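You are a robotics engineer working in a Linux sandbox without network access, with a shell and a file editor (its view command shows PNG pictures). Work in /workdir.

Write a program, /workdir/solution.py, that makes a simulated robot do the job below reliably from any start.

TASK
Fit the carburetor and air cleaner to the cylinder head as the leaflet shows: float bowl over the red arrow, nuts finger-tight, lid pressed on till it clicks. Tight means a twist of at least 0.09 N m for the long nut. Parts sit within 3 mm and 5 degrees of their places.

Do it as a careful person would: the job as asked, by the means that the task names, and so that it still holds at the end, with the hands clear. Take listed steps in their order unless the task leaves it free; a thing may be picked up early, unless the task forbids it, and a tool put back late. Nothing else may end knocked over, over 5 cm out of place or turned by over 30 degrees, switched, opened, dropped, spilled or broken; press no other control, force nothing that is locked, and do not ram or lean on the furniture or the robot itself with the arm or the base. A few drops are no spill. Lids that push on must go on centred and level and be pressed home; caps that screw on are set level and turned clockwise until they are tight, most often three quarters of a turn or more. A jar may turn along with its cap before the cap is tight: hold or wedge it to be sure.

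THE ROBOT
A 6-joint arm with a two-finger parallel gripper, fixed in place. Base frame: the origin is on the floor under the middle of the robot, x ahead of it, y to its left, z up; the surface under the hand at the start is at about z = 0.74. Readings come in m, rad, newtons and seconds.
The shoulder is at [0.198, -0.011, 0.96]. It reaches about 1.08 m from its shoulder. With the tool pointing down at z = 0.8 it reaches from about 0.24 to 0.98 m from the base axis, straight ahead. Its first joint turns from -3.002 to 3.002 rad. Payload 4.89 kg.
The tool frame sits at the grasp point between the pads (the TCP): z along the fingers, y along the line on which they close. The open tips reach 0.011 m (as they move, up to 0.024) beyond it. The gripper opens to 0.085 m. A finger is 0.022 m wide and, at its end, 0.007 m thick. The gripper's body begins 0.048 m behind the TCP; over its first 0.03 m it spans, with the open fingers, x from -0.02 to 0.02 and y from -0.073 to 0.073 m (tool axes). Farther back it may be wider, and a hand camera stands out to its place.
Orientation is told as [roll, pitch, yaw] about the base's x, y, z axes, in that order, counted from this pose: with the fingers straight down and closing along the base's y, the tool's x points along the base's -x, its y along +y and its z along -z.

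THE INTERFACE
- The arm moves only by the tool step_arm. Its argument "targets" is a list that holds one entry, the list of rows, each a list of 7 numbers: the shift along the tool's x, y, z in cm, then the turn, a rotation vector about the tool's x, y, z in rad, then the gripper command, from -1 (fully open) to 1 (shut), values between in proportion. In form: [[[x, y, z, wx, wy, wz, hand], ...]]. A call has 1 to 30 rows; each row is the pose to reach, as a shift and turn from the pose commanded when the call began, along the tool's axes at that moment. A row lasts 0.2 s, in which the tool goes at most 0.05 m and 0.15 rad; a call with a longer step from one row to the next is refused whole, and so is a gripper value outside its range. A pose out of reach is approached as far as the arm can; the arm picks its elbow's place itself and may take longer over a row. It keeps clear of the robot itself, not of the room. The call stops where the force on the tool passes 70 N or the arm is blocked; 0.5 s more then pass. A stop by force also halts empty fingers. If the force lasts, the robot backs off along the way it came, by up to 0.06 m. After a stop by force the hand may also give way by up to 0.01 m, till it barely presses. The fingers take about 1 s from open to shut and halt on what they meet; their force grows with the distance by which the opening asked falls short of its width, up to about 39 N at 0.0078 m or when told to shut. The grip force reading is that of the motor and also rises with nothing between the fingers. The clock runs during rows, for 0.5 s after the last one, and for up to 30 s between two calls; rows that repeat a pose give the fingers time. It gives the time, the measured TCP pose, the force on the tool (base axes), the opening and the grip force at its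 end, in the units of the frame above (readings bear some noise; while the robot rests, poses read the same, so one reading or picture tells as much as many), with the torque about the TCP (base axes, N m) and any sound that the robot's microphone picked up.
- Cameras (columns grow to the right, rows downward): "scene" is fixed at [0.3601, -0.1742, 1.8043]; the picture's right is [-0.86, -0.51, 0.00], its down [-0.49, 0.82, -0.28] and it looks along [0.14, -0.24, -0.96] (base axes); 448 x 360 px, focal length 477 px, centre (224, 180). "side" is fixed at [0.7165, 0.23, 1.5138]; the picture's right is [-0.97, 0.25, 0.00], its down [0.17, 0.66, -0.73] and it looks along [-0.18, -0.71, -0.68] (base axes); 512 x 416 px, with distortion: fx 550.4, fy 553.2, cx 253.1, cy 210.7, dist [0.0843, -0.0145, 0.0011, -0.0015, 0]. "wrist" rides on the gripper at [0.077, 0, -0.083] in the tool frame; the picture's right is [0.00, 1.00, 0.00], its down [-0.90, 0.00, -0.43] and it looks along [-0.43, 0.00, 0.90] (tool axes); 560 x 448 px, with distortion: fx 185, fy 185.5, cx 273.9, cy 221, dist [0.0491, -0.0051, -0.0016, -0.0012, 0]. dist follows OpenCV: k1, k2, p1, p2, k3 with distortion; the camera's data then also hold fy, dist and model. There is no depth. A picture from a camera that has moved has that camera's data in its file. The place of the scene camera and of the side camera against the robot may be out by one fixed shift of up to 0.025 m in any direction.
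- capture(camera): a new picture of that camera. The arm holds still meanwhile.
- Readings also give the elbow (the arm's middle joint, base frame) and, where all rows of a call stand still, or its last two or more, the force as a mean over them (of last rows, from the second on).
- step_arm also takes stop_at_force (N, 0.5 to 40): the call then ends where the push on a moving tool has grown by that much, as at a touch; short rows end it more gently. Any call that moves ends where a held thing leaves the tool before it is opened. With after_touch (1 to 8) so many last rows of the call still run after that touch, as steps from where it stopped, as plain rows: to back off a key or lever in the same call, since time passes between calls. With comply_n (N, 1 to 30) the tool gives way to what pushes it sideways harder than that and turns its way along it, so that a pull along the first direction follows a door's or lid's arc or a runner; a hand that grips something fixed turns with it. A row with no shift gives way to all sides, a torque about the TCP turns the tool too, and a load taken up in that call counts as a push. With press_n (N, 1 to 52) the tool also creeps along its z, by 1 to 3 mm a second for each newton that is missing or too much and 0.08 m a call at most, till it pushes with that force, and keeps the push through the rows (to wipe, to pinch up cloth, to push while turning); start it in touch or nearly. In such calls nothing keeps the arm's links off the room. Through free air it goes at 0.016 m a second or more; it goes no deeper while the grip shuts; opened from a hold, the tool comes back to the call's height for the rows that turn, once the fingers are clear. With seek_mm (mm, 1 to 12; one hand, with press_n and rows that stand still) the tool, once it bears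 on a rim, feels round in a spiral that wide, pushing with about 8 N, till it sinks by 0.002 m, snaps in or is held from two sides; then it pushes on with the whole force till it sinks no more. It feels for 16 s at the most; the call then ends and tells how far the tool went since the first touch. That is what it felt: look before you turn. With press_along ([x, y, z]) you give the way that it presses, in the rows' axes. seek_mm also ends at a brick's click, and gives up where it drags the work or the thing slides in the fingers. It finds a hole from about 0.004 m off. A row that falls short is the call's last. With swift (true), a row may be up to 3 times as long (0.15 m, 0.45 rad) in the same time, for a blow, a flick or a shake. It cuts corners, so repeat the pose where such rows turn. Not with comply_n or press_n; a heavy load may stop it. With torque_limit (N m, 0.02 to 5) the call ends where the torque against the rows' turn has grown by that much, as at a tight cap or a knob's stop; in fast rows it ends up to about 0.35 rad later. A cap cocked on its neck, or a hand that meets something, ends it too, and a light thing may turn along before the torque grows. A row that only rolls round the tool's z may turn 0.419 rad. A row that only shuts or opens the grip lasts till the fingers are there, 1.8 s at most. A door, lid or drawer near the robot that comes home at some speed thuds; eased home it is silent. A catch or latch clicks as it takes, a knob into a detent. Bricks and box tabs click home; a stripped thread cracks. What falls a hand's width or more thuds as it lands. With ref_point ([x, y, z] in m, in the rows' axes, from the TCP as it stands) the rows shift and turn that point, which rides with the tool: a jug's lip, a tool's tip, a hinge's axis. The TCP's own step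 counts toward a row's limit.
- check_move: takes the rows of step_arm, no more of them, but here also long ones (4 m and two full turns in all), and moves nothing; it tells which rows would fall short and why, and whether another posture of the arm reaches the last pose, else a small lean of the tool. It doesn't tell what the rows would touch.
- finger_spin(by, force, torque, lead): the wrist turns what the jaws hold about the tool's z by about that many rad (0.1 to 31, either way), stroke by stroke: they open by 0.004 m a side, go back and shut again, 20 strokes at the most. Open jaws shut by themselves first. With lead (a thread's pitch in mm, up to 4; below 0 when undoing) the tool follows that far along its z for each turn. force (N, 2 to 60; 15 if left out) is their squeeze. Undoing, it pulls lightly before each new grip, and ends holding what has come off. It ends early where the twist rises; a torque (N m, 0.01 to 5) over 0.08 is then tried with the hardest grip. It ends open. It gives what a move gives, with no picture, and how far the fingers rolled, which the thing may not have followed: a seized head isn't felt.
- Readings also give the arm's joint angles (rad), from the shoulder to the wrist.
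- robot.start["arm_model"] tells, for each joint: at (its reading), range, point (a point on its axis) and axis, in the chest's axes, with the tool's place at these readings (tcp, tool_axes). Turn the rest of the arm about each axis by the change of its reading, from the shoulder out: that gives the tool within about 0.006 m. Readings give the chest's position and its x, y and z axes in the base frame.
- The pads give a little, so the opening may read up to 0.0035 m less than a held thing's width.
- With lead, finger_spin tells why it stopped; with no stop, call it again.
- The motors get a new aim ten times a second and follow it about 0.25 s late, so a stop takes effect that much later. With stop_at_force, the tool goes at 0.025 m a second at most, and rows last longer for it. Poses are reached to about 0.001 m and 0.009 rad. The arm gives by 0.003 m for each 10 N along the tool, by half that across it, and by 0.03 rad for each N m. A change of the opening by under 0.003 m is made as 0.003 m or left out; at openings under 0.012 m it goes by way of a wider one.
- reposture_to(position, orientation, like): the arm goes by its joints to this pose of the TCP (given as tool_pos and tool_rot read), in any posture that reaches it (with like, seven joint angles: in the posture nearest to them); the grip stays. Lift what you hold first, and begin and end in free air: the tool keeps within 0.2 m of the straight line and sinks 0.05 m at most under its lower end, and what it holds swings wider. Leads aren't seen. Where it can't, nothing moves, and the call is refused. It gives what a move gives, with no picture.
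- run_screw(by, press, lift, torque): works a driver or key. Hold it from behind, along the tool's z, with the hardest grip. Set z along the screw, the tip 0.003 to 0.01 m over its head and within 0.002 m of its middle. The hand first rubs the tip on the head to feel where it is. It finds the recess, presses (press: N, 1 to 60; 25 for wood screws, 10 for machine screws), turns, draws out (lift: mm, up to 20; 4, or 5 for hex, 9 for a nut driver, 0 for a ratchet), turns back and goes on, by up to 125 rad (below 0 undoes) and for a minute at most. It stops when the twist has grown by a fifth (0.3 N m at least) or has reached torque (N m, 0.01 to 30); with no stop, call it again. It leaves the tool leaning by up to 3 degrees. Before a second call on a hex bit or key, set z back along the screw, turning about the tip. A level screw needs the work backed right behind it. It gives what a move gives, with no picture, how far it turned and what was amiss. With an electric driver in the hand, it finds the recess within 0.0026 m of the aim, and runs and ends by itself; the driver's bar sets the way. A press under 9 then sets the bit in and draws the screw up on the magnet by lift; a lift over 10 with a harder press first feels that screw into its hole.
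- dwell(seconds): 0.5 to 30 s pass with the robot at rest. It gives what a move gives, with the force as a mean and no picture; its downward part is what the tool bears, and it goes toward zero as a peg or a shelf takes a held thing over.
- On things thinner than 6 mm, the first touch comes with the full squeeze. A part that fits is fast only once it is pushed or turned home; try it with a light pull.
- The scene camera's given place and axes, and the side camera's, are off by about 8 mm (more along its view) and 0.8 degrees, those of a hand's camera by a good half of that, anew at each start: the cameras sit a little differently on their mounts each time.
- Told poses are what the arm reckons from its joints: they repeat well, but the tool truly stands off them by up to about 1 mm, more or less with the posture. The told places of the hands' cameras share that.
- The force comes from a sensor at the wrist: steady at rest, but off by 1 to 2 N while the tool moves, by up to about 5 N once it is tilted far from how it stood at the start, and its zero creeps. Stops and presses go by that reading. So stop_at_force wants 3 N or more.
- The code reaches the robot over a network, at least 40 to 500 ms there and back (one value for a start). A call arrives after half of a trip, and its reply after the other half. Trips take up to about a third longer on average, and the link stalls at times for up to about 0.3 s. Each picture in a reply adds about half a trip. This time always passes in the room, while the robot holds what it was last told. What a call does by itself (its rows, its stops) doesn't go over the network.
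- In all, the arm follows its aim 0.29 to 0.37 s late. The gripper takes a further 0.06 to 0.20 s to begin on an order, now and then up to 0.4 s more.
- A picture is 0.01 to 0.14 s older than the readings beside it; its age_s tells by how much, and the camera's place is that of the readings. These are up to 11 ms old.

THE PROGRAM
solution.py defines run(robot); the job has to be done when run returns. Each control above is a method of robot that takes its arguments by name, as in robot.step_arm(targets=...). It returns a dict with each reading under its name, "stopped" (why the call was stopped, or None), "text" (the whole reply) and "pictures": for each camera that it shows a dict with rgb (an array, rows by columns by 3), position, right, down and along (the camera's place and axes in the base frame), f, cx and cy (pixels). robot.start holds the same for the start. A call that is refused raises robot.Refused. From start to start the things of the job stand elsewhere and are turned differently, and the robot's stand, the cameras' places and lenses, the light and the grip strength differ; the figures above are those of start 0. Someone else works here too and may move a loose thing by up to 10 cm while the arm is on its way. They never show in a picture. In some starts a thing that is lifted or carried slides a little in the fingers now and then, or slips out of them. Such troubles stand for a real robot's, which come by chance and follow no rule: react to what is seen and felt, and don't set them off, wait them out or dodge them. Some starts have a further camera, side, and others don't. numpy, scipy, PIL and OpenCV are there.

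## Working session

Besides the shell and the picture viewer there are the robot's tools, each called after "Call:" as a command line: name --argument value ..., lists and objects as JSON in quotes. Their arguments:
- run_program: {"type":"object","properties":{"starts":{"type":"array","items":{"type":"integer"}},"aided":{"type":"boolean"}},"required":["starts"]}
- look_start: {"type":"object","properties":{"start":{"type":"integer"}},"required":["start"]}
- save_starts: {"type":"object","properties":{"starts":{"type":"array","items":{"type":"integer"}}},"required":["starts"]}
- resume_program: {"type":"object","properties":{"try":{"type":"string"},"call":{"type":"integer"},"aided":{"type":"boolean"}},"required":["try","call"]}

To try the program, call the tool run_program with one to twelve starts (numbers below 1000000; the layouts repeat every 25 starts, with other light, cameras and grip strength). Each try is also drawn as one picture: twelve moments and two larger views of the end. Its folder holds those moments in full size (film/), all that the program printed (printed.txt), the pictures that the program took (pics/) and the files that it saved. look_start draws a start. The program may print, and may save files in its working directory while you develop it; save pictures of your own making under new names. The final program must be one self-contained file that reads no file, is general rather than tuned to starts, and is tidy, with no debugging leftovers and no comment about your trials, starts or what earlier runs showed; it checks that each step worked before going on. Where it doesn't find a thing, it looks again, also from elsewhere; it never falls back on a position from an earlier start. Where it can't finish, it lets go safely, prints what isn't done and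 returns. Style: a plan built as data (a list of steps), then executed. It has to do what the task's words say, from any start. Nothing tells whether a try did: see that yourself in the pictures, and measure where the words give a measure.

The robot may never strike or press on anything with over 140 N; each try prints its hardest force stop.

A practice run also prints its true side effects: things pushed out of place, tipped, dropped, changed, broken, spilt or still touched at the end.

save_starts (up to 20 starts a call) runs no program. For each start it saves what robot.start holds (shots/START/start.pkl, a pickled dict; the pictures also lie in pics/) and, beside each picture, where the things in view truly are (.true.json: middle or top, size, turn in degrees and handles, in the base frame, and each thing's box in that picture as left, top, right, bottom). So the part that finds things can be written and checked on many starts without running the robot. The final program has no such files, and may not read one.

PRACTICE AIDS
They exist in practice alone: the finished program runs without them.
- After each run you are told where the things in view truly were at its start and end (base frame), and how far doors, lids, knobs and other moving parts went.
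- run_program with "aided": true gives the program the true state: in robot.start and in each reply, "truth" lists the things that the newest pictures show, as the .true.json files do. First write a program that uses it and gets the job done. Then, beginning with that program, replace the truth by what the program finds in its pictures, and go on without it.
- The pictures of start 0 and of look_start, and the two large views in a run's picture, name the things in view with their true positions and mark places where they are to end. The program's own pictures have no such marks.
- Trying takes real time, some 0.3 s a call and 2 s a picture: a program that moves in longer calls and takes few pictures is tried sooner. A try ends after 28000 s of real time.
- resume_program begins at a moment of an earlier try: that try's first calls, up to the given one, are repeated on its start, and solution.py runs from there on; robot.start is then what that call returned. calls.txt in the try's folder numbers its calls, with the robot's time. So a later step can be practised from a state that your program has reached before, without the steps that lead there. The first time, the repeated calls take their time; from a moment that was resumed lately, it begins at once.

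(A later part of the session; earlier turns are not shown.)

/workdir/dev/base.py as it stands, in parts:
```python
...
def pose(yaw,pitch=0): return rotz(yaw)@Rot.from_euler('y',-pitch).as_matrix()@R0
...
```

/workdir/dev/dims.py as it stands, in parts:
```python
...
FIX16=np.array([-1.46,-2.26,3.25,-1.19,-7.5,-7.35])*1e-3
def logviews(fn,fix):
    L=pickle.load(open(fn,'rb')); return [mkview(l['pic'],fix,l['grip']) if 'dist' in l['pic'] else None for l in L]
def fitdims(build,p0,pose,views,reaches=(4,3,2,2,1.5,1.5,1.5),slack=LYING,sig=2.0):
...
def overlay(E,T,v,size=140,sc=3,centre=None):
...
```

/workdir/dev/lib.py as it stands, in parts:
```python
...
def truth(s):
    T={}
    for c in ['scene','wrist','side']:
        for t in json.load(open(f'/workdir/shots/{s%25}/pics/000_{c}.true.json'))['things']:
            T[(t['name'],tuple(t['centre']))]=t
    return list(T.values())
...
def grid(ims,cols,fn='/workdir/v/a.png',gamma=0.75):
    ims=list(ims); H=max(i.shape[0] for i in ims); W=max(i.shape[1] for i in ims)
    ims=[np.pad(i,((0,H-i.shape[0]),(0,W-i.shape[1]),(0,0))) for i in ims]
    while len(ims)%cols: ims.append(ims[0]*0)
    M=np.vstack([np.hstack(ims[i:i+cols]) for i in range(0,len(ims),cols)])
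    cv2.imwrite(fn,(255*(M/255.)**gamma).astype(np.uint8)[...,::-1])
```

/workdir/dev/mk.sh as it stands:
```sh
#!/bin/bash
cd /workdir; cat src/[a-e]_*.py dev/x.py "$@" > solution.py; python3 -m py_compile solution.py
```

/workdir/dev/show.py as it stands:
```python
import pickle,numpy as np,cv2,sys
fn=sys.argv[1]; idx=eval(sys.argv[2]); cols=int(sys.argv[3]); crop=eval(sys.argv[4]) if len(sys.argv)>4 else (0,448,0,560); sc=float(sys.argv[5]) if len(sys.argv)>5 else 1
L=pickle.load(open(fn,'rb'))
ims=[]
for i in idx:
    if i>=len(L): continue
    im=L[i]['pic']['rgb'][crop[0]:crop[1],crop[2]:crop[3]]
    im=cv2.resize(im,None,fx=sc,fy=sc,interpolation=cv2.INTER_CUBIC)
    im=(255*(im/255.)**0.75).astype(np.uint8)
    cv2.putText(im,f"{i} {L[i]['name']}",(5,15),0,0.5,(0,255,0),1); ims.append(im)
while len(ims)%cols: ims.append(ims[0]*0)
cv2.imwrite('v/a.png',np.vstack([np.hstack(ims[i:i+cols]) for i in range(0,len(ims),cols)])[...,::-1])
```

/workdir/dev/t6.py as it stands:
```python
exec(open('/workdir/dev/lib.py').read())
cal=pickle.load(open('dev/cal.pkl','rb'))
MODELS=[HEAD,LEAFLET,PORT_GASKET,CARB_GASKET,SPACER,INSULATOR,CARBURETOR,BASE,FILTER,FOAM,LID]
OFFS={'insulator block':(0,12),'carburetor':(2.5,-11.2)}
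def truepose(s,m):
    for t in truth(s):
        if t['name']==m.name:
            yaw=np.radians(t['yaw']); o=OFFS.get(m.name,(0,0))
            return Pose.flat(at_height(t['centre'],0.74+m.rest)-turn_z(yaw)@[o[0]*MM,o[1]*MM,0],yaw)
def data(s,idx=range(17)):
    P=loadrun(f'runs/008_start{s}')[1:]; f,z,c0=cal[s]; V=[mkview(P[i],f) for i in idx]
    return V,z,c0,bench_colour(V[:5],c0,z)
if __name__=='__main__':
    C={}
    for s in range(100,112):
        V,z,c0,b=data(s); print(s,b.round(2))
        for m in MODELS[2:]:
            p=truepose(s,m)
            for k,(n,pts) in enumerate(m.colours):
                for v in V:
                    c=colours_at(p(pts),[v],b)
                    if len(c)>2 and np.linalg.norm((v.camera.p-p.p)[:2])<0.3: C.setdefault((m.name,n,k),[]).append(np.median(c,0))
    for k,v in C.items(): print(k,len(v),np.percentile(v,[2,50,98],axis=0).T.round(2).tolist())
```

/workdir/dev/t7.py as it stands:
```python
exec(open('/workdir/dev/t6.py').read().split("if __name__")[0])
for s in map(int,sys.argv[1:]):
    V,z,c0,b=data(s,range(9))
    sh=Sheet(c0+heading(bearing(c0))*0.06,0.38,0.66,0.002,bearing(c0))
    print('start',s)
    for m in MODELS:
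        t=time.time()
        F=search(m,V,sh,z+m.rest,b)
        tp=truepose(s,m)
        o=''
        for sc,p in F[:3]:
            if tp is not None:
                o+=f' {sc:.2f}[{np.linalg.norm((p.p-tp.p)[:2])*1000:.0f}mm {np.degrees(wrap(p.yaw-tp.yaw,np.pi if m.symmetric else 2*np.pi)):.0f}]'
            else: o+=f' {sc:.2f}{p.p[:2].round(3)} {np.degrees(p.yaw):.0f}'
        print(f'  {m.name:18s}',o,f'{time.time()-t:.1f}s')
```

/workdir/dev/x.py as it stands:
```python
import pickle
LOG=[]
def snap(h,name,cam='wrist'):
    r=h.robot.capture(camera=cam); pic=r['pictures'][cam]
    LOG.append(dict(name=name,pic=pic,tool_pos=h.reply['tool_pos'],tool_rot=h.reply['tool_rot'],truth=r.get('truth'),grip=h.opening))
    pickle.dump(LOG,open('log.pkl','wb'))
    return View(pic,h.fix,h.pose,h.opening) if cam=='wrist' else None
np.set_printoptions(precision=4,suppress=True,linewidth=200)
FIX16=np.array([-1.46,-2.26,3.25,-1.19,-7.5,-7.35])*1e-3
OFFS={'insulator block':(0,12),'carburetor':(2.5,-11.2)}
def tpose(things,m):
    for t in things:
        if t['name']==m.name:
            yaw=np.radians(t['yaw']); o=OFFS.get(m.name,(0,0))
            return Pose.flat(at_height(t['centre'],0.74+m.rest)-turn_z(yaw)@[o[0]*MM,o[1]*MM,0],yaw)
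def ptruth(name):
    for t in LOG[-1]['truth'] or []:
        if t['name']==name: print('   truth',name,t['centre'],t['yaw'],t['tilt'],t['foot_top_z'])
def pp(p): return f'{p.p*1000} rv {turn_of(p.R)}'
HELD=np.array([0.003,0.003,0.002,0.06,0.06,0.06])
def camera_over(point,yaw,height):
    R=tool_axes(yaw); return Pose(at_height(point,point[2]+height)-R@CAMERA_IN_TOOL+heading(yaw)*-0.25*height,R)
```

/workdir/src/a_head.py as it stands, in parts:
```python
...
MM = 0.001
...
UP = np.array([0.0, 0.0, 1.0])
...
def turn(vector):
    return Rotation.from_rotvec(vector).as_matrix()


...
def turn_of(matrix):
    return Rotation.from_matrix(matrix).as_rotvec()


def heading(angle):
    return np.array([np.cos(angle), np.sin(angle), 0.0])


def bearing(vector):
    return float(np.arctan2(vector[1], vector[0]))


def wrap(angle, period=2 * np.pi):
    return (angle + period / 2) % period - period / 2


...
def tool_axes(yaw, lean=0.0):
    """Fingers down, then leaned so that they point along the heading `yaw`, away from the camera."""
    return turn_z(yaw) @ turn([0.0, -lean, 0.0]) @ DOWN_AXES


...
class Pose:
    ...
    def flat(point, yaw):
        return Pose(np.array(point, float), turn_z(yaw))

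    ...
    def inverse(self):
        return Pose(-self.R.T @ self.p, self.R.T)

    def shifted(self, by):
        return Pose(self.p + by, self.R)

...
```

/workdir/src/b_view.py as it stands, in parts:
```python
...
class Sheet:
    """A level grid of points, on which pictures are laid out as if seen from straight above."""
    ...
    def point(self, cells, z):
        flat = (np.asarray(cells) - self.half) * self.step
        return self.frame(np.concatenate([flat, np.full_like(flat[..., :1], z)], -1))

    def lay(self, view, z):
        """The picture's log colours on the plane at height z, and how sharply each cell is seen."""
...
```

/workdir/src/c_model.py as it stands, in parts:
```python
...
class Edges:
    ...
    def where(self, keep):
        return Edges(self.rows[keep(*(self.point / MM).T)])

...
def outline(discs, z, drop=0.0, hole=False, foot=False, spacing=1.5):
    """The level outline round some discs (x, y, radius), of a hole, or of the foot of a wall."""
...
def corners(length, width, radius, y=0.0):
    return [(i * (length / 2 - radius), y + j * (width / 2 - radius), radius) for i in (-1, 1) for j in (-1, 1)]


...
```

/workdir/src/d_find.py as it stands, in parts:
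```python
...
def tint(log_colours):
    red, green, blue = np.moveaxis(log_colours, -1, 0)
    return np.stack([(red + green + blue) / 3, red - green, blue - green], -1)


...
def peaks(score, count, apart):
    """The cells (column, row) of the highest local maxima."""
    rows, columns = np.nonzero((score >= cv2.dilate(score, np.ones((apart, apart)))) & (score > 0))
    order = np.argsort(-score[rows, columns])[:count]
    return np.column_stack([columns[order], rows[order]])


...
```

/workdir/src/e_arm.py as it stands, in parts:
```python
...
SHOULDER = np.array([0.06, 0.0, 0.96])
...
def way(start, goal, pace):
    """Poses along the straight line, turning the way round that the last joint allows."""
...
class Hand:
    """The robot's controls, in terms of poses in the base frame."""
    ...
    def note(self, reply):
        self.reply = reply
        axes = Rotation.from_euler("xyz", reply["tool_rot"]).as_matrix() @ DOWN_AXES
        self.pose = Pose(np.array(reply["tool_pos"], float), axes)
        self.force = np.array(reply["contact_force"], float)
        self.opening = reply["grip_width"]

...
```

```bash
cd /workdir && cut -c1-330 runs/013_start16/printed.txt | head -40; python3 dev/show.py runs/013_start16/log.pkl "[3,5,9,11,15,16,17]" 4 "(60,400,130,420)" 1.2
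```

```text
== pleated filter
 at [747.7177 323.0368 740.1822] rv [-0.     -0.0001 -1.0536] 0.9603200554847717
 grip 0.0448 18.0 [-0.4  0.1  0.7]
 moved in hand [-0.2332  0.0401 -0.6646] rv [ 0.0019 -0.0003 -0.0014] 0.8406423926353455 [-0.4  0.  -0.7]
 over [-0.5151 -0.098  -0.2103] rv [-0.0004  0.0032  0.001 ] 0.8986448049545288
 over [-0.1893  0.9525  0.2523] rv [-0.0067 -0.0025  0.0039] 0.8965204358100891
 down True [0.4 0.4 0.3] [ -0.2027  -0.0615 147.9658] time_s: 617.9 | tool_pos: [0.5659, 0.3985, 0.9234] | contact_force: [-0.5, -0.1, 0.6] | ft_torque: [-0.03, -0.08, 0.01] | grip_width: 0.0448 | finger_force: 17.8 | stopped in row 20: the force on the tool changed by as much as was asked; the commanded pose now lies on the row
   truth pleated filter [0.566, 0.4, 0.918] -90.0 0 [0.904, 0.932]
   truth pleated filter [0.565, 0.4, 0.899] -90.0 4 [0.881, 0.917]
 seat [-0.4723  0.2792  3.2351] rv [ 0.0064  0.0496 -0.001 ] 0.8457844853401184
== foam pad
 at [580.2384 -81.8968 740.1005] rv [ 0.0001  0.     -2.3201] 0.9678780436515808
 grip 0.0412 0.9 [ 0.1 -0.1  0.6]
 moved in hand [ 1.2938  0.7487 -2.8013] rv [ 0.0066 -0.0425 -0.0025] 0.8225042223930359 [-0.4  0.2 -0.6]
 over [ 1.3463  0.1581 -0.5688] rv [-0.0029 -0.0105  0.0004] 0.7647480368614197
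 over [-0.1558 -0.2463  0.0184] rv [-0.0002 -0.0036  0.0007] 0.7452194094657898
 down True [0.  0.2 1. ] [ -0.3564  -0.0188 168.2186] time_s: 665.8 | tool_pos: [0.5664, 0.4014, 0.9361] | contact_force: [-0.5, 0.1, 1.2] | ft_torque: [-0.06, -0.15, 0.0] | grip_width: 0.0412 | finger_force: 1.6 | stopped in row 8: the held thing left the tool; the commanded pose is now the measured one
   truth foam pad [0.565, 0.402, 0.922] 91.0 3 [0.915, 0.929]
   truth foam pad [0.565, 0.402, 0.918] 91.0 4 [0.909, 0.926]
 seat [-1.4388  0.3891  3.9229] rv [0.006  0.0699 0.0125] 0.9593300819396973
== air cleaner lid
 at [730.4095  28.8548 739.8653] rv [-0.      0.0004  0.0632] 0.8800722360610962
 grip 0.06 17.8 [-1.   0.2  0.7]
 moved in hand [ 0.1159 -0.9304 -0.0227] rv [ 0.004  -0.0008  0.0031] 0.8416349291801453 [-0.2 -0.3 -1. ]
 over [-0.4794  0.7553 -0.3177] rv [-0.0137  0.004  -0.003 ] 0.8988963961601257
 over [ 0.0831 -0.6772 -0.2747] rv [ 0.0034 -0.0027 -0.0028] 0.9030360579490662
 down True [0.2 0.1 1.1] [  0.3762   0.0606 146.0223] time_s: 723.7 | tool_pos: [0.5662, 0.3992, 0.9268] | contact_force: [-0.3, 0.0, 0.5] | ft_torque: [-0.01, -0.08, 0.01] | grip_width: 0.06 | finger_force: 19.1 | stopped in row 20: the force on the tool changed by as much as was asked; the commanded pose now lies on the row's 
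   truth air cleaner lid [0.564, 0.4, 0.944] -90.0 0 [0.922, 0.966]
   truth air cleaner lid [0.565, 0.399, 0.905] -90.0 2 [0.882, 0.929]
 seat [1.0702 0.587  2.6631] rv [0.0048 0.0379 0.007 ] 0.9392183423042297
True [0.1 0.4 3.3] time_s: 736.2 | tool_pos: [0.5668, 0.4, 0.9513] | contact_force: [-0.2, 0.1, 0.9] | ft_torque: [-0.04, -0.04, 0.0] | grip_width: 0.0204 | finger_force: 0.1 | stopped in row 16: the force on the tool changed by as much as was asked; the commanded pose now lies on the row's line, as far along as the tool got
10 [0.5 1.  2.3] time_s: 738.8 | tool_pos: [0.5672, 0.4006, 0.9503] | contact_force: [-1.4, 0.7, 8.8] | mean force: [-1.41, -0.19, 8.36] | ft_torque: [0.07, -0.08, 0.01] | grip_width: 0.0204 | finger_force: 0.4
20 [0.8 0.9 1.2] time_s: 741.4 | tool_pos: [0.5675, 0.4005, 0.9492] | contact_force: [-2.5, 0.2, 21.0] | mean force: [-2.38, -0.07, 18.57] | ft_torque: [0.07, 0.1, -0.03] | grip_width: 0.0208 | finger_force: 1.3
30 [-0.2  1.6 -0.1] time_s: 744.0 | tool_pos: [0.5665, 0.4012, 0.9479] | contact_force: [-5.1, 0.9, 30.2] | mean force: [-5.37, 0.71, 28.15] | ft_torque: [-0.06, 0.28, -0.04] | grip_width: 0.0184 | finger_force: 2.4 | heard: snap
40 [-0.1  1.6 -0.2] time_s: 746.8 | tool_pos: [0.5666, 0.4012, 0.9478] | contact_force: [-7.4, -0.3, 41.3] | mean force: [-6.75, -0.28, 39.05] | ft_torque: [-0.07, 0.39, -0.09] | grip_width: 0.0192 | finger_force: 4.3
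50 [-0.1  1.6 -0.4] time_s: 749.4 | tool_pos: [0.5666, 0.4012, 0.9476] | contact_force: [-8.5, -0.9, 49.7] | mean force: [-8.42, -0.97, 48.66] | ft_torque: [-0.11, 0.5, -0.11] | grip_width: 0.0196 | finger_force: 5.8
Traceback (most recent call last):
```

View /workdir/v/a.png

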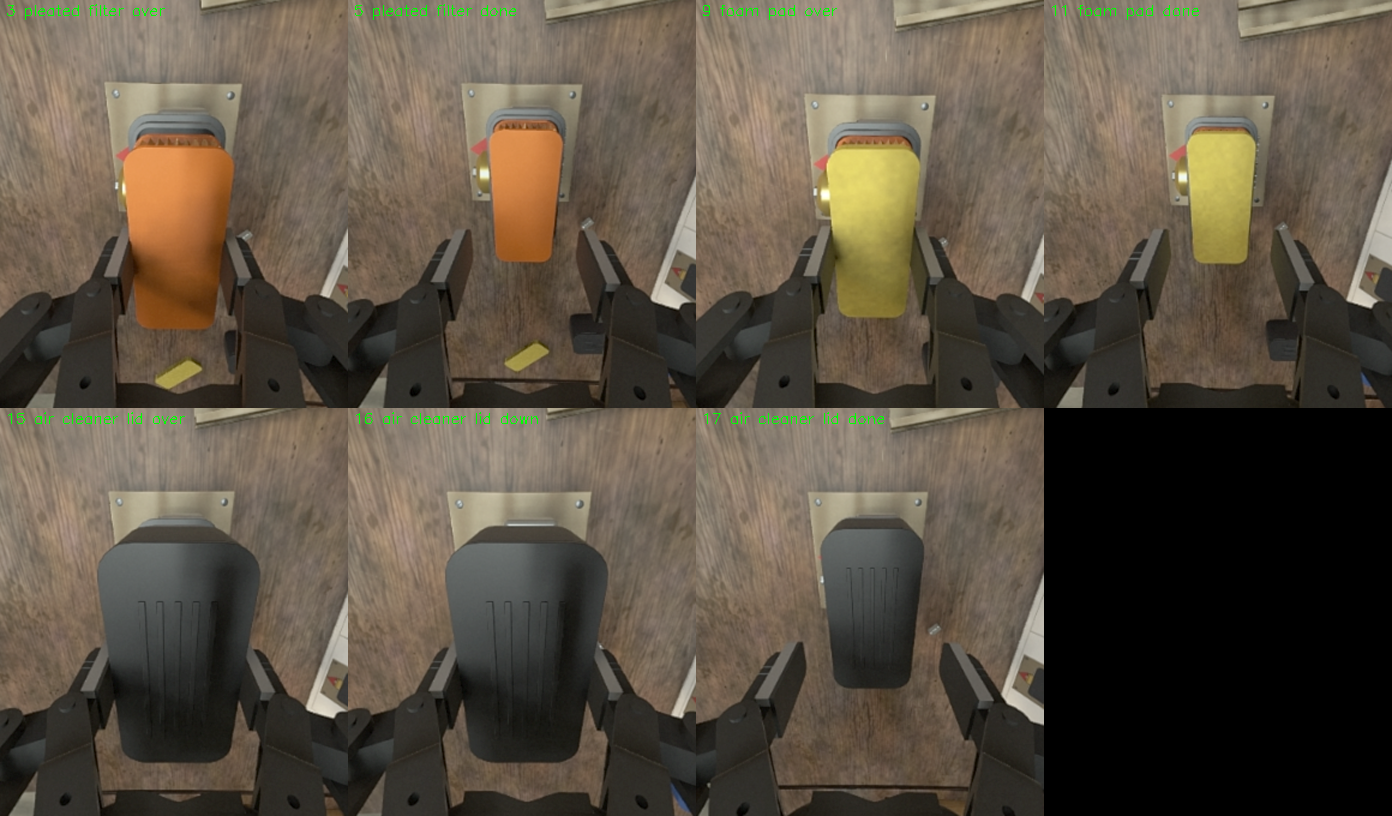

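```bash
cd /workdir
cat > dev/e11.py <<'E'
def run(robot):
    h=Hand(robot); aim=h.pose
    def go(poses,tag,**kw):
        nonlocal aim
        rows=[[*map(float,100*(aim.inverse()@p).p),*map(float,turn_of((aim.inverse()@p).R)),-1.0] for p in poses]
        h.note(robot.step_arm(targets=[rows],**kw)); aim=poses[-1]
        print(f'{tag:10s}',np.round((h.pose.p-aim.p)*1000,1),np.round(turn_of(h.pose.R@aim.R.T)*1000,0))
    for x,y,yaw in ((0.57,0.4,0.0),(0.75,0.1,1.5),(0.6,-0.3,-1.0)):
        g=Pose(np.array([x,y,0.99]),tool_axes(yaw))
        go(way(aim,g,0.045)[:28],'big')
        up=lambda *zs:[g.shifted(UP*z*MM) for z in zs]
        go(up(5,2.5,0,0),'settle'); go(up(5,2.5,0,0),'settle'); go(up(2,4,6,4,2,0),'settle6'); go(up(0,0,0),'still')
        go(up(*-np.arange(1,6)),'1mm',stop_at_force=4); go(up(*-np.arange(6,11)),'1mm',stop_at_force=4); go(up(*-np.arange(11,14,.5)),'.5mm',stop_at_force=4)
        g=g.shifted([0.0006,0,0]); go(up(-15,-17),'side .6'); go(up(-19,-21),'2mm')
        g=Pose(g.p,turn([0.006,0,0])@g.R); go(up(-23,-25),'rot 6'); go(up(-27,-29),'2mm'); go(up(-31,-33),'2mm'); go(up(-33,-33,-33,-33,-33),'still')
E
dev/mk.sh dev/e11.py
```

```text
(no output)
```

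Call:
run_program --starts '[16]' --aided true

```text
start 16: the program ran to its end; ended at 78 s after 42 calls; force stops 0; side effects: none; picture: runs/014_start16/film.png
truly, at the start (base frame, m): port gasket middle [0.604, 0.558, 0.755], turned -82.0 degrees; insulator block middle [0.468, 0.536, 0.747], turned -24.0 degrees; carburetor gasket middle [0.669, 0.567, 0.755], turned -82.0 degrees; carburetor middle [0.499, 0.695, 0.766], turned 37.0 degrees; spacer plate middle [0.733, 0.576, 0.756], turned -82.0 degrees; air cleaner base middle [0.52, 0.25, 0.746], turned 131.0 degrees; pleated filter middle [0.746, 0.324, 0.754], turned -60.0 degrees; foam pad middle [0.579, -0.081, 0.744], turned 47.0 degrees; long nut middle [0.549, 0.115, 0.747], turned -48.0 degrees; long nut middle [0.669, 0.279, 0.747], turned 44.0 degrees; air cleaner lid middle [0.729, 0.03, 0.761], turned 4.0 degrees; carburetor leaflet middle [0.909, 0.32, 0.873], turned -90.0 degrees; gasket stand middle [0.668, 0.567, 0.747], turned -82.0 degrees
truly, at the end (base frame, m): port gasket middle [0.604, 0.558, 0.755], turned -82.0 degrees; insulator block middle [0.468, 0.536, 0.747], turned -24.0 degrees; carburetor gasket middle [0.669, 0.567, 0.755], turned -82.0 degrees; carburetor middle [0.499, 0.695, 0.766], turned 37.0 degrees; spacer plate middle [0.733, 0.576, 0.756], turned -82.0 degrees; air cleaner base middle [0.52, 0.25, 0.746], turned 131.0 degrees; pleated filter middle [0.746, 0.324, 0.754], turned -60.0 degrees; foam pad middle [0.579, -0.081, 0.744], turned 47.0 degrees; long nut middle [0.549, 0.115, 0.747], turned -48.0 degrees; long nut middle [0.669, 0.279, 0.747], turned 44.0 degrees; air cleaner lid middle [0.729, 0.03, 0.761], turned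 4.0 degrees; length of timber middle [0.79, -0.285, 0.759], turned -3.0 degrees; starter bolt middle [0.53, -0.715, 0.797], turned -90.0 degrees
big        [-1.1  0.4 -0.3] [-2. -2. -0.]
settle     [ 0.  -0.4  0. ] [ 0. -4.  0.]
settle     [ 0.  -0.4  0.1] [ 0. -4.  0.]
settle6    [-0.1 -0.5  0.3] [ 0. -2.  0.]
still      [-0.1 -0.5  0.4] [ 0. -4.  0.]
1mm        [ 0.4  0.3 -0.1] [ 0. -4.  0.]
1mm        [ 0.5  0.5 -0.1] [ 0. -2.  0.]
.5mm       [0.2 0.3 0.3] [ 0. -4.  0.]
side .6    [-0.1  0.3  0.3] [ 0. -4.  0.]
2mm        [-0.2  0.2 -0.1] [ 0. -2.  0.]
rot 6      [-0.1  0.3 -0.4] [-1.  5.  0.]
2mm        [ 0.1  0.3 -0.1] [-1.  5.  0.]
2mm        [0.  0.2 0.2] [-1.  5.  0.]
still      [0.  0.2 0. ] [-1.  5.  0.]
big        [ 0.  -0.6 -0.6] [ 2. -0. -1.]
settle     [-0.3  0.1 -0.2] [ 4. -0.  1.]
settle     [-0.4  0.1 -0.2] [ 4. -0.  1.]
settle6    [-0.4  0.1 -0.3] [ 4. -0.  1.]
still      [-0.5  0.1 -0.3] [ 4. -0.  1.]
1mm        [-0.5  0.2  0.3] [ 4. -0.  1.]
1mm        [-0.4  0.4 -0.3] [4. 2. 1.]
.5mm       [-0.3  0.3 -0.2] [ 4. -0.  1.]
side .6    [ 0.2 -0.2  0.2] [ 4. -0.  1.]
2mm        [ 0.  -0.1  0. ] [ 4. -0.  1.]
rot 6      [-0.2  0.  -0.4] [-2.  2.  1.]
2mm        [-0.3 -0.2 -0.2] [-2. -0.  1.]
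2mm        [-0.1 -0.3 -0.2] [-2. -0.  1.]
still      [-0.2 -0.3  0. ] [-2. -0.  1.]
big        [-0.6  0.1 -0.5] [ 2.  5. -4.]
settle     [-0.3  0.4 -0.6] [-1.  3. -2.]
settle     [-0.2  0.4 -0.2] [-1.  3. -2.]
settle6    [-0.1  0.3 -0.1] [-1.  3. -2.]
still      [-0.1  0.3  0. ] [-1.  3. -2.]
1mm        [0.1 0.4 0. ] [-1.  3. -2.]
1mm        [ 0.2  0.3 -0.2] [-1.  3. -2.]
.5mm       [0.4 0.2 0.2] [-1.  3. -2.]
side .6    [-0.5  0.5 -0.7] [-1.  3. -2.]
2mm        [-0.4  0.2  0.1] [-1.  3. -2.]
rot 6      [-0.2  0.   0.1] [ 2.  0. -2.]
2mm        [-0.3  0.1 -0.1] [ 2.  0. -2.]
2mm        [-0.4  0.3 -0.1] [-0.  0. -2.]
still      [-0.4  0.3 -0.1] [ 2.  0. -2.]
```

```bash
cd /workdir && cat > dev/t9.py <<'E'
exec(open('/workdir/dev/dims.py').read())
C=logviews('runs/010_start16/log.pkl',FIX16); D=logviews('runs/012_start16/log.pkl',FIX16)
def hl(z,rb=10,rh=3.6,sx=21.5): return outline([(0,0,rb)],z,hole=True)+outline([(sx,0,rh)],z,hole=True,spacing=1.)+outline([(-sx,0,rh)],z,hole=True,spacing=1.)
def base(L,W,r,Lo,Wo,ro,Li,Wi,ri,zl): return outline(corners(L,W,r),4).where(lambda x,y,z:x<0)+hl(4)+outline(corners(Lo,Wo,ro),zl)+outline(corners(Li,Wi,ri),zl,hole=True)
head=Pose.flat((0.5667,0.3996,0.7399),np.radians(-90.1))
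E,T=fitdims(base,dict(L=124,W=60,r=14,Lo=117,Wo=53,ro=11.5,Li=112,Wi=48,ri=9.5,zl=12),head@Pose.flat((0.0005,0.0004,0.137),0),[C[10],C[11],C[15],D[0],D[1],D[2],D[4]],reaches=(2.5,2,2,1.5,1.5,1.5,1.5),slack=np.array([.002,.002,.001,.01,.01,.02]))
grid([overlay(E,T,v,300,2.5) for v in (C[10],C[15])],2)
E
sed -i 's/im=cv2.resize(im,None,fx=sc,fy=sc,interpolation=cv2.INTER_CUBIC)\n    for q/XX/' dev/dims.py; python3 dev/t9.py
```

```text
{'L': '123.98±0.08', 'W': '59.72±0.05', 'r': '14.34±0.11', 'Lo': '116.50±0.05', 'Wo': '52.27±0.04', 'ro': '11.15±0.08', 'Li': '111.45±0.04', 'Wi': '47.29±0.04', 'ri': '8.76±0.08', 'zl': '11.91±0.04'} blur 0.11 share 0.76 [0.5671 0.3991 0.8769] -89.91
```

View /workdir/v/a.png

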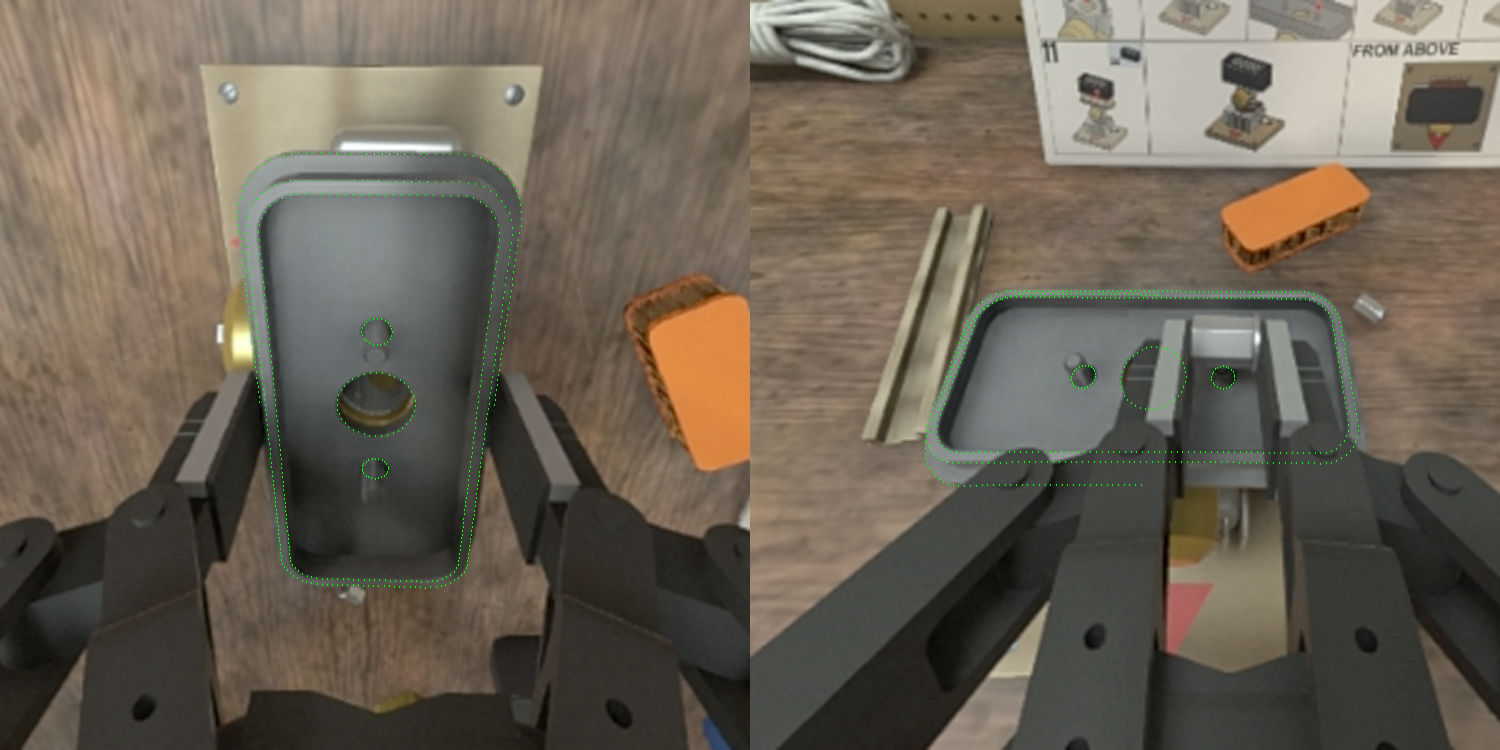

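```bash
cd /workdir && cat > dev/t10.py <<'E'
exec(open('/workdir/dev/t6.py').read().split("if __name__")[0])
def grey_spots(views,sheet,z):
    total=0;weight=0
    for v in views:
        c,s=sheet.lay(v,z); t=tint(c); total=total+t*(s**2)[...,None]; weight=weight+s**2
    t=total/(weight[...,None]+1e-6)
    g=t@np.float32([W0,-1.2,1.0])
    inner=cv2.GaussianBlur(g,(0,0),1.6)
    ring=np.zeros((25,25),np.uint8); cv2.circle(ring,(12,12),9,1,2)
    return (inner-cv2.dilate(inner,ring))*(weight>0.01),t
ims=[]
for W0 in (0.0,0.25,0.5):
  print(W0)
  for s in range(100,112):
    V,z,c0,b=data(s,range(9))
    sh=Sheet(c0+heading(bearing(c0))*0.06,0.38,0.66,0.002,bearing(c0))
    sc,t=grey_spots(V,sh,z+0.009)
    P=peaks(sc,8,9); N=[np.array(t['centre']) for t in truth(s) if t['name']=='long nut']
    o=''
    for c in P:
        p=sh.point(c,z); d=min(np.linalg.norm((p-n)[:2]) for n in N)
        o+=f' {sc[c[1],c[0]]:.2f}'+('*' if d<0.012 else ' ')
    print(s,o)
E
python3 dev/t10.py; python3 dev/t7.py 102 103 104 106 107 108 109 110 111 | awk '{print}' | cut -c1-90 | grep -v "^  foam pad  .* 0\.[789]" | grep -v "filter  .* 0\.[789]"
```

```text
0.0
100  0.28* 0.23  0.15  0.14  0.13* 0.10  0.09  0.08 
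101  0.22* 0.18  0.13* 0.13  0.08  0.08  0.07  0.04 
102  0.26* 0.23* 0.19  0.13  0.12  0.06  0.05  0.04 
103  0.27* 0.27* 0.17  0.10  0.10  0.10  0.08  0.08 
104  0.23* 0.23* 0.17  0.10  0.08  0.07  0.06  0.05 
105  0.27* 0.26  0.18* 0.12  0.08  0.07  0.07  0.05 
106  0.32* 0.29  0.21  0.16  0.15* 0.08  0.08  0.07 
107  0.35  0.33  0.24* 0.14  0.14* 0.07  0.07  0.07 
108  0.24* 0.17  0.15* 0.14  0.13  0.09  0.06  0.06 
109  0.24* 0.22  0.16* 0.13  0.11  0.08  0.08  0.07 
110  0.21  0.21* 0.17* 0.11  0.11  0.09  0.08  0.08 
111  0.28* 0.25* 0.19  0.17  0.13  0.12  0.09  0.08 
0.25
100  0.37* 0.22* 0.19  0.17  0.13  0.13  0.10  0.09 
101  0.33* 0.18* 0.18  0.14  0.13  0.09  0.07  0.06 
102  0.41* 0.34* 0.19  0.12  0.11  0.07  0.06  0.06 
103  0.38* 0.36* 0.14  0.09  0.09  0.08  0.07  0.06 
104  0.34* 0.34* 0.14  0.08  0.07  0.06  0.06  0.06 
105  0.44* 0.31* 0.22  0.12  0.12  0.07  0.06  0.06 
106  0.48* 0.23* 0.21  0.16  0.15  0.12  0.07  0.06 
107  0.35* 0.28  0.22* 0.21  0.15  0.08  0.07  0.07 
108  0.39* 0.21* 0.14  0.14  0.11  0.09  0.08  0.07 
109  0.35* 0.22* 0.18  0.14  0.13  0.09  0.08  0.07 
110  0.30* 0.29* 0.17  0.11  0.11  0.10  0.07  0.06 
111  0.42* 0.40* 0.13  0.12  0.10  0.09  0.09  0.06 
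0.5
100  0.45* 0.31* 0.22  0.17  0.16  0.15  0.13  0.13 
101  0.44* 0.26  0.23* 0.14  0.13  0.12  0.12  0.08 
102  0.55* 0.44* 0.18  0.14  0.12  0.10  0.09  0.08 
103  0.49* 0.45* 0.13  0.13  0.12  0.12  0.09  0.08 
104  0.44* 0.43* 0.12  0.10  0.10  0.09  0.09  0.09 
105  0.60* 0.44* 0.19  0.16  0.12  0.11  0.10  0.09 
106  0.65* 0.31* 0.17  0.17  0.11  0.09  0.08  0.08 
107  0.44* 0.31* 0.22  0.15  0.13  0.08  0.07  0.07 
108  0.52* 0.26* 0.15  0.13  0.12  0.12  0.08  0.08 
109  0.46* 0.30* 0.19  0.14  0.14  0.13  0.10  0.09 
110  0.41* 0.40* 0.13  0.13  0.11  0.11  0.10  0.09 
111  0.55* 0.55* 0.14  0.12  0.10  0.09  0.09  0.08 
start 102
  cylinder head       0.67[0.615 0.15 ] -89 0.13[0.596 0.277] -146 0.09[0.628 0.306] -89 3
  leaflet             0.89[0.86  0.022] -87 0.76[0.86  0.022] 93 0.14[ 0.792 -0.447] -180 
  port gasket         0.77[2mm -1] 0.15[691mm -35] 0.15[20mm -8] 0.8s
  carburetor gasket   0.70[0mm -1] 0.23[256mm -35] 0.13[154mm -8] 0.7s
  spacer plate        0.67[1mm 3] 0.13[19mm -4] 0.11[322mm -39] 0.7s
  insulator block     0.51[2mm 2] 0.45[2mm -178] 0.23[196mm -143] 0.8s
  carburetor          0.67[3mm 0] 0.28[3mm -180] 0.15[22mm 7] 0.8s
  air cleaner base    0.70[1mm 1] 0.23[18mm -2] 0.18[733mm -11] 1.7s
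  foam pad            0.59[3mm 1] 0.07[206mm 67] 0.07[392mm -29] 1.3s
  air cleaner lid     0.69[3mm 1] 0.25[423mm -72] 0.18[813mm -75] 1.7s
start 103
  cylinder head       0.62[ 0.683 -0.4  ] -134 0.07[ 0.695 -0.781] -140 0.06[ 0.707 -0.379
  leaflet             0.83[ 0.725 -0.633] -131 0.69[ 0.725 -0.633] 49 0.18[ 0.173 -0.71 ] 
  port gasket         0.71[1mm 1] 0.17[20mm -12] 0.14[654mm -26] 0.7s
  carburetor gasket   0.61[1mm 1] 0.16[153mm -59] 0.14[176mm 28] 0.8s
  spacer plate        0.53[1mm -3] 0.15[20mm 4] 0.13[19mm -3] 0.8s
  insulator block     0.55[2mm 0] 0.37[2mm -180] 0.21[223mm -125] 0.8s
  carburetor          0.61[2mm -3] 0.25[2mm 177] 0.22[18mm 10] 0.8s
  air cleaner base    0.65[1mm 2] 0.14[44mm -1] 0.12[42mm -1] 1.8s
  air cleaner lid     0.51[0mm -2] 0.26[32mm 2] 0.13[178mm 8] 1.8s
start 104
  cylinder head       0.64[0.665 0.149] -91 0.13[0.573 0.195] 38 0.10[0.641 0.321] -17 3.7
  leaflet             0.86[0.887 0.121] -81 0.74[0.887 0.121] 99 0.19[ 0.925 -0.111] 100 3
  port gasket         0.76[1mm 2] 0.16[715mm 9] 0.14[21mm 9] 0.8s
  carburetor gasket   0.72[1mm 2] 0.18[167mm 36] 0.14[22mm 2] 0.8s
  spacer plate        0.54[2mm -2] 0.09[344mm 40] 0.09[166mm 33] 0.8s
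  insulator block     0.55[0mm -0] 0.49[0mm 180] 0.20[18mm -7] 0.9s
  carburetor          0.59[3mm 0] 0.31[3mm -180] 0.22[22mm 0] 0.9s
  air cleaner base    0.72[2mm -1] 0.13[703mm 56] 0.13[45mm -1] 1.8s
  air cleaner lid     0.79[3mm 1] 0.15[697mm 1] 0.14[210mm 17] 1.8s
start 106
  cylinder head       0.63[0.713 0.35 ] -90 0.11[0.63  0.302] 151 0.10[0.769 0.506] 1 3.7s
  leaflet             0.79[0.965 0.272] -90 0.61[0.965 0.272] 90 0.24[0.33  0.726] 90 3.7s
  port gasket         0.75[2mm -1] 0.20[671mm 46] 0.18[639mm -21] 0.8s
  carburetor gasket   0.65[2mm -1] 0.15[251mm 66] 0.14[164mm 32] 0.8s
  spacer plate        0.52[2mm 2] 0.09[314mm 64] 0.07[133mm 2] 0.8s
  insulator block     0.59[3mm 1] 0.39[3mm -179] 0.22[315mm -61] 0.8s
  carburetor          0.52[2mm 3] 0.20[2mm -177] 0.08[311mm 93] 0.9s
  air cleaner base    0.73[0mm -0] 0.27[19mm -0] 0.14[43mm -0] 1.8s
  air cleaner lid     0.73[1mm -0] 0.18[382mm 22] 0.09[140mm 75] 1.8s
start 107
  cylinder head       0.64[ 0.682 -0.4  ] -135 0.12[ 0.651 -0.304] -10 0.11[ 0.796 -0.308]
  leaflet             0.78[ 0.805 -0.64 ] -136 0.65[ 0.805 -0.64 ] 44 0.25[0.578 0.041] -1
  port gasket         0.72[2mm -2] 0.10[20mm 5] 0.10[19mm 12] 0.8s
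  carburetor gasket   0.66[2mm -2] 0.19[222mm -75] 0.14[211mm 52] 0.8s
  spacer plate        0.60[1mm 0] 0.11[18mm 0] 0.10[344mm 21] 0.8s
  insulator block     0.50[1mm 179] 0.39[1mm -1] 0.24[205mm 75] 0.9s
  carburetor          0.57[3mm -2] 0.20[3mm 178] 0.13[18mm 5] 0.9s
  air cleaner base    0.69[1mm 1] 0.23[19mm 1] 0.14[233mm -56] 1.8s
  air cleaner lid     0.77[2mm 0] 0.12[434mm 25] 0.11[429mm -79] 1.7s
start 108
  cylinder head       0.67[0.616 0.35 ] -89 0.11[0.625 0.44 ] 163 0.09[0.638 0.349] 89 3.4
  leaflet             0.83[0.869 0.288] -92 0.62[0.869 0.288] 88 0.30[0.233 0.636] 90 3.4s
  port gasket         0.76[1mm 2] 0.19[697mm 35] 0.11[20mm 2] 0.8s
  carburetor gasket   0.71[1mm 2] 0.19[216mm -71] 0.13[21mm -11] 0.8s
  spacer plate        0.64[0mm -3] 0.15[18mm -10] 0.08[345mm 18] 0.8s
  insulator block     0.47[1mm -2] 0.44[1mm 178] 0.24[235mm -113] 0.9s
  carburetor          0.68[2mm 1] 0.22[2mm -179] 0.14[20mm 8] 0.8s
  air cleaner base    0.72[3mm -1] 0.24[17mm 2] 0.17[21mm -14] 1.8s
  air cleaner lid     0.72[1mm -0] 0.18[425mm 60] 0.12[321mm 44] 1.7s
start 109
  cylinder head       0.60[ 0.649 -0.294] -135 0.11[ 0.619 -0.2  ] -10 0.08[ 0.734 -0.67 ]
  leaflet             0.79[ 0.77  -0.529] -135 0.63[ 0.77  -0.529] 45 0.41[0.596 0.196] 45
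  port gasket         0.74[3mm 2] 0.14[19mm -11] 0.12[20mm 2] 0.8s
  carburetor gasket   0.63[3mm 2] 0.18[108mm 89] 0.15[174mm 36] 0.8s
  spacer plate        0.52[2mm -2] 0.11[21mm -9] 0.09[380mm -9] 0.8s
  insulator block     0.48[4mm -177] 0.44[4mm 3] 0.22[122mm -94] 0.8s
  carburetor          0.72[3mm 2] 0.25[3mm -178] 0.14[15mm 2] 0.8s
  air cleaner base    0.70[3mm -0] 0.28[22mm -0] 0.21[20mm -0] 1.8s
  air cleaner lid     0.63[2mm -1] 0.48[14mm -1] 0.11[130mm -23] 1.7s
start 110
  cylinder head       0.63[ 0.718 -0.296] -134 0.14[ 0.633 -0.285] 121 0.08[ 0.812 -0.171]
  leaflet             0.82[ 0.83  -0.531] -135 0.63[ 0.83  -0.531] 45 0.14[ 0.348 -0.774] 
  port gasket         0.71[1mm -3] 0.14[19mm 10] 0.11[21mm 3] 0.8s
  carburetor gasket   0.68[2mm -3] 0.18[184mm 3] 0.15[22mm 10] 0.8s
  spacer plate        0.60[1mm -1] 0.12[19mm -1] 0.10[248mm 6] 0.8s
  insulator block     0.59[2mm 3] 0.33[2mm -177] 0.21[250mm -4] 0.8s
  carburetor          0.64[2mm 2] 0.22[2mm -178] 0.08[254mm 92] 0.8s
  air cleaner base    0.66[3mm 1] 0.13[42mm 4] 0.12[43mm -2] 1.8s
  air cleaner lid     0.70[1mm 2] 0.30[24mm 2] 0.21[43mm 2] 1.8s
start 111
  cylinder head       0.66[0.469 0.468] -45 0.09[0.486 0.485] 135 0.07[ 0.823 -0.114] 135 
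  leaflet             0.84[0.721 0.575] -43 0.72[0.721 0.575] 137 0.22[0.847 0.025] -135 3
  port gasket         0.73[1mm 2] 0.15[23mm -12] 0.11[19mm 2] 0.8s
  carburetor gasket   0.70[2mm 2] 0.19[153mm 35] 0.15[218mm -38] 0.8s
  spacer plate        0.60[2mm -1] 0.15[22mm -1] 0.13[19mm -8] 0.8s
  insulator block     0.52[2mm 3] 0.50[2mm -177] 0.23[190mm -38] 0.8s
  carburetor          0.63[2mm -1] 0.25[2mm 179] 0.09[320mm -160] 0.9s
  air cleaner base    0.66[1mm -1] 0.27[16mm -1] 0.27[19mm -1] 1.9s
  air cleaner lid     0.68[2mm 0] 0.30[28mm 0] 0.15[705mm -9] 1.7s
```

```bash
cd /workdir && cat > dev/t11.py <<'E'
exec(open('/workdir/dev/t6.py').read().split("if __name__")[0])
for s in range(25):
    for m in MODELS[2:]:
        p=truepose(s,m)
        if p is None: print(s,m.name,'not in view'); continue
        d=p.p-SHOULDER; r=np.hypot(*d[:2])
        if r>0.9 or r<0.36: print(s,f'{m.name:18s} r={r:.3f} part x axis vs radial {np.degrees(wrap(p.yaw-bearing(d))):.0f}')
E
python3 dev/t11.py
```

```text
1 insulator block    r=0.996 part x axis vs radial -161
1 air cleaner lid    r=0.915 part x axis vs radial -39
3 air cleaner lid    r=0.986 part x axis vs radial -75
4 carburetor         r=0.912 part x axis vs radial 30
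5 spacer plate       r=0.908 part x axis vs radial -134
5 carburetor         r=1.065 part x axis vs radial 126
6 spacer plate       r=0.909 part x axis vs radial -125
6 carburetor         r=1.018 part x axis vs radial 135
7 insulator block    r=1.026 part x axis vs radial 141
7 carburetor         r=0.980 part x axis vs radial 68
7 foam pad           r=0.906 part x axis vs radial 33
8 insulator block    r=0.920 part x axis vs radial -43
12 carburetor         r=0.925 part x axis vs radial 13
14 spacer plate       r=0.932 part x axis vs radial -141
15 foam pad           r=0.991 part x axis vs radial 160
17 air cleaner lid    r=1.030 part x axis vs radial -64
19 spacer plate       r=0.946 part x axis vs radial -114
20 insulator block    r=0.931 part x axis vs radial 144
20 carburetor         r=1.003 part x axis vs radial 130
20 pleated filter     r=0.900 part x axis vs radial 75
21 insulator block    r=0.350 part x axis vs radial -34
23 insulator block    r=0.970 part x axis vs radial 82
23 air cleaner lid    r=0.922 part x axis vs radial -108
```

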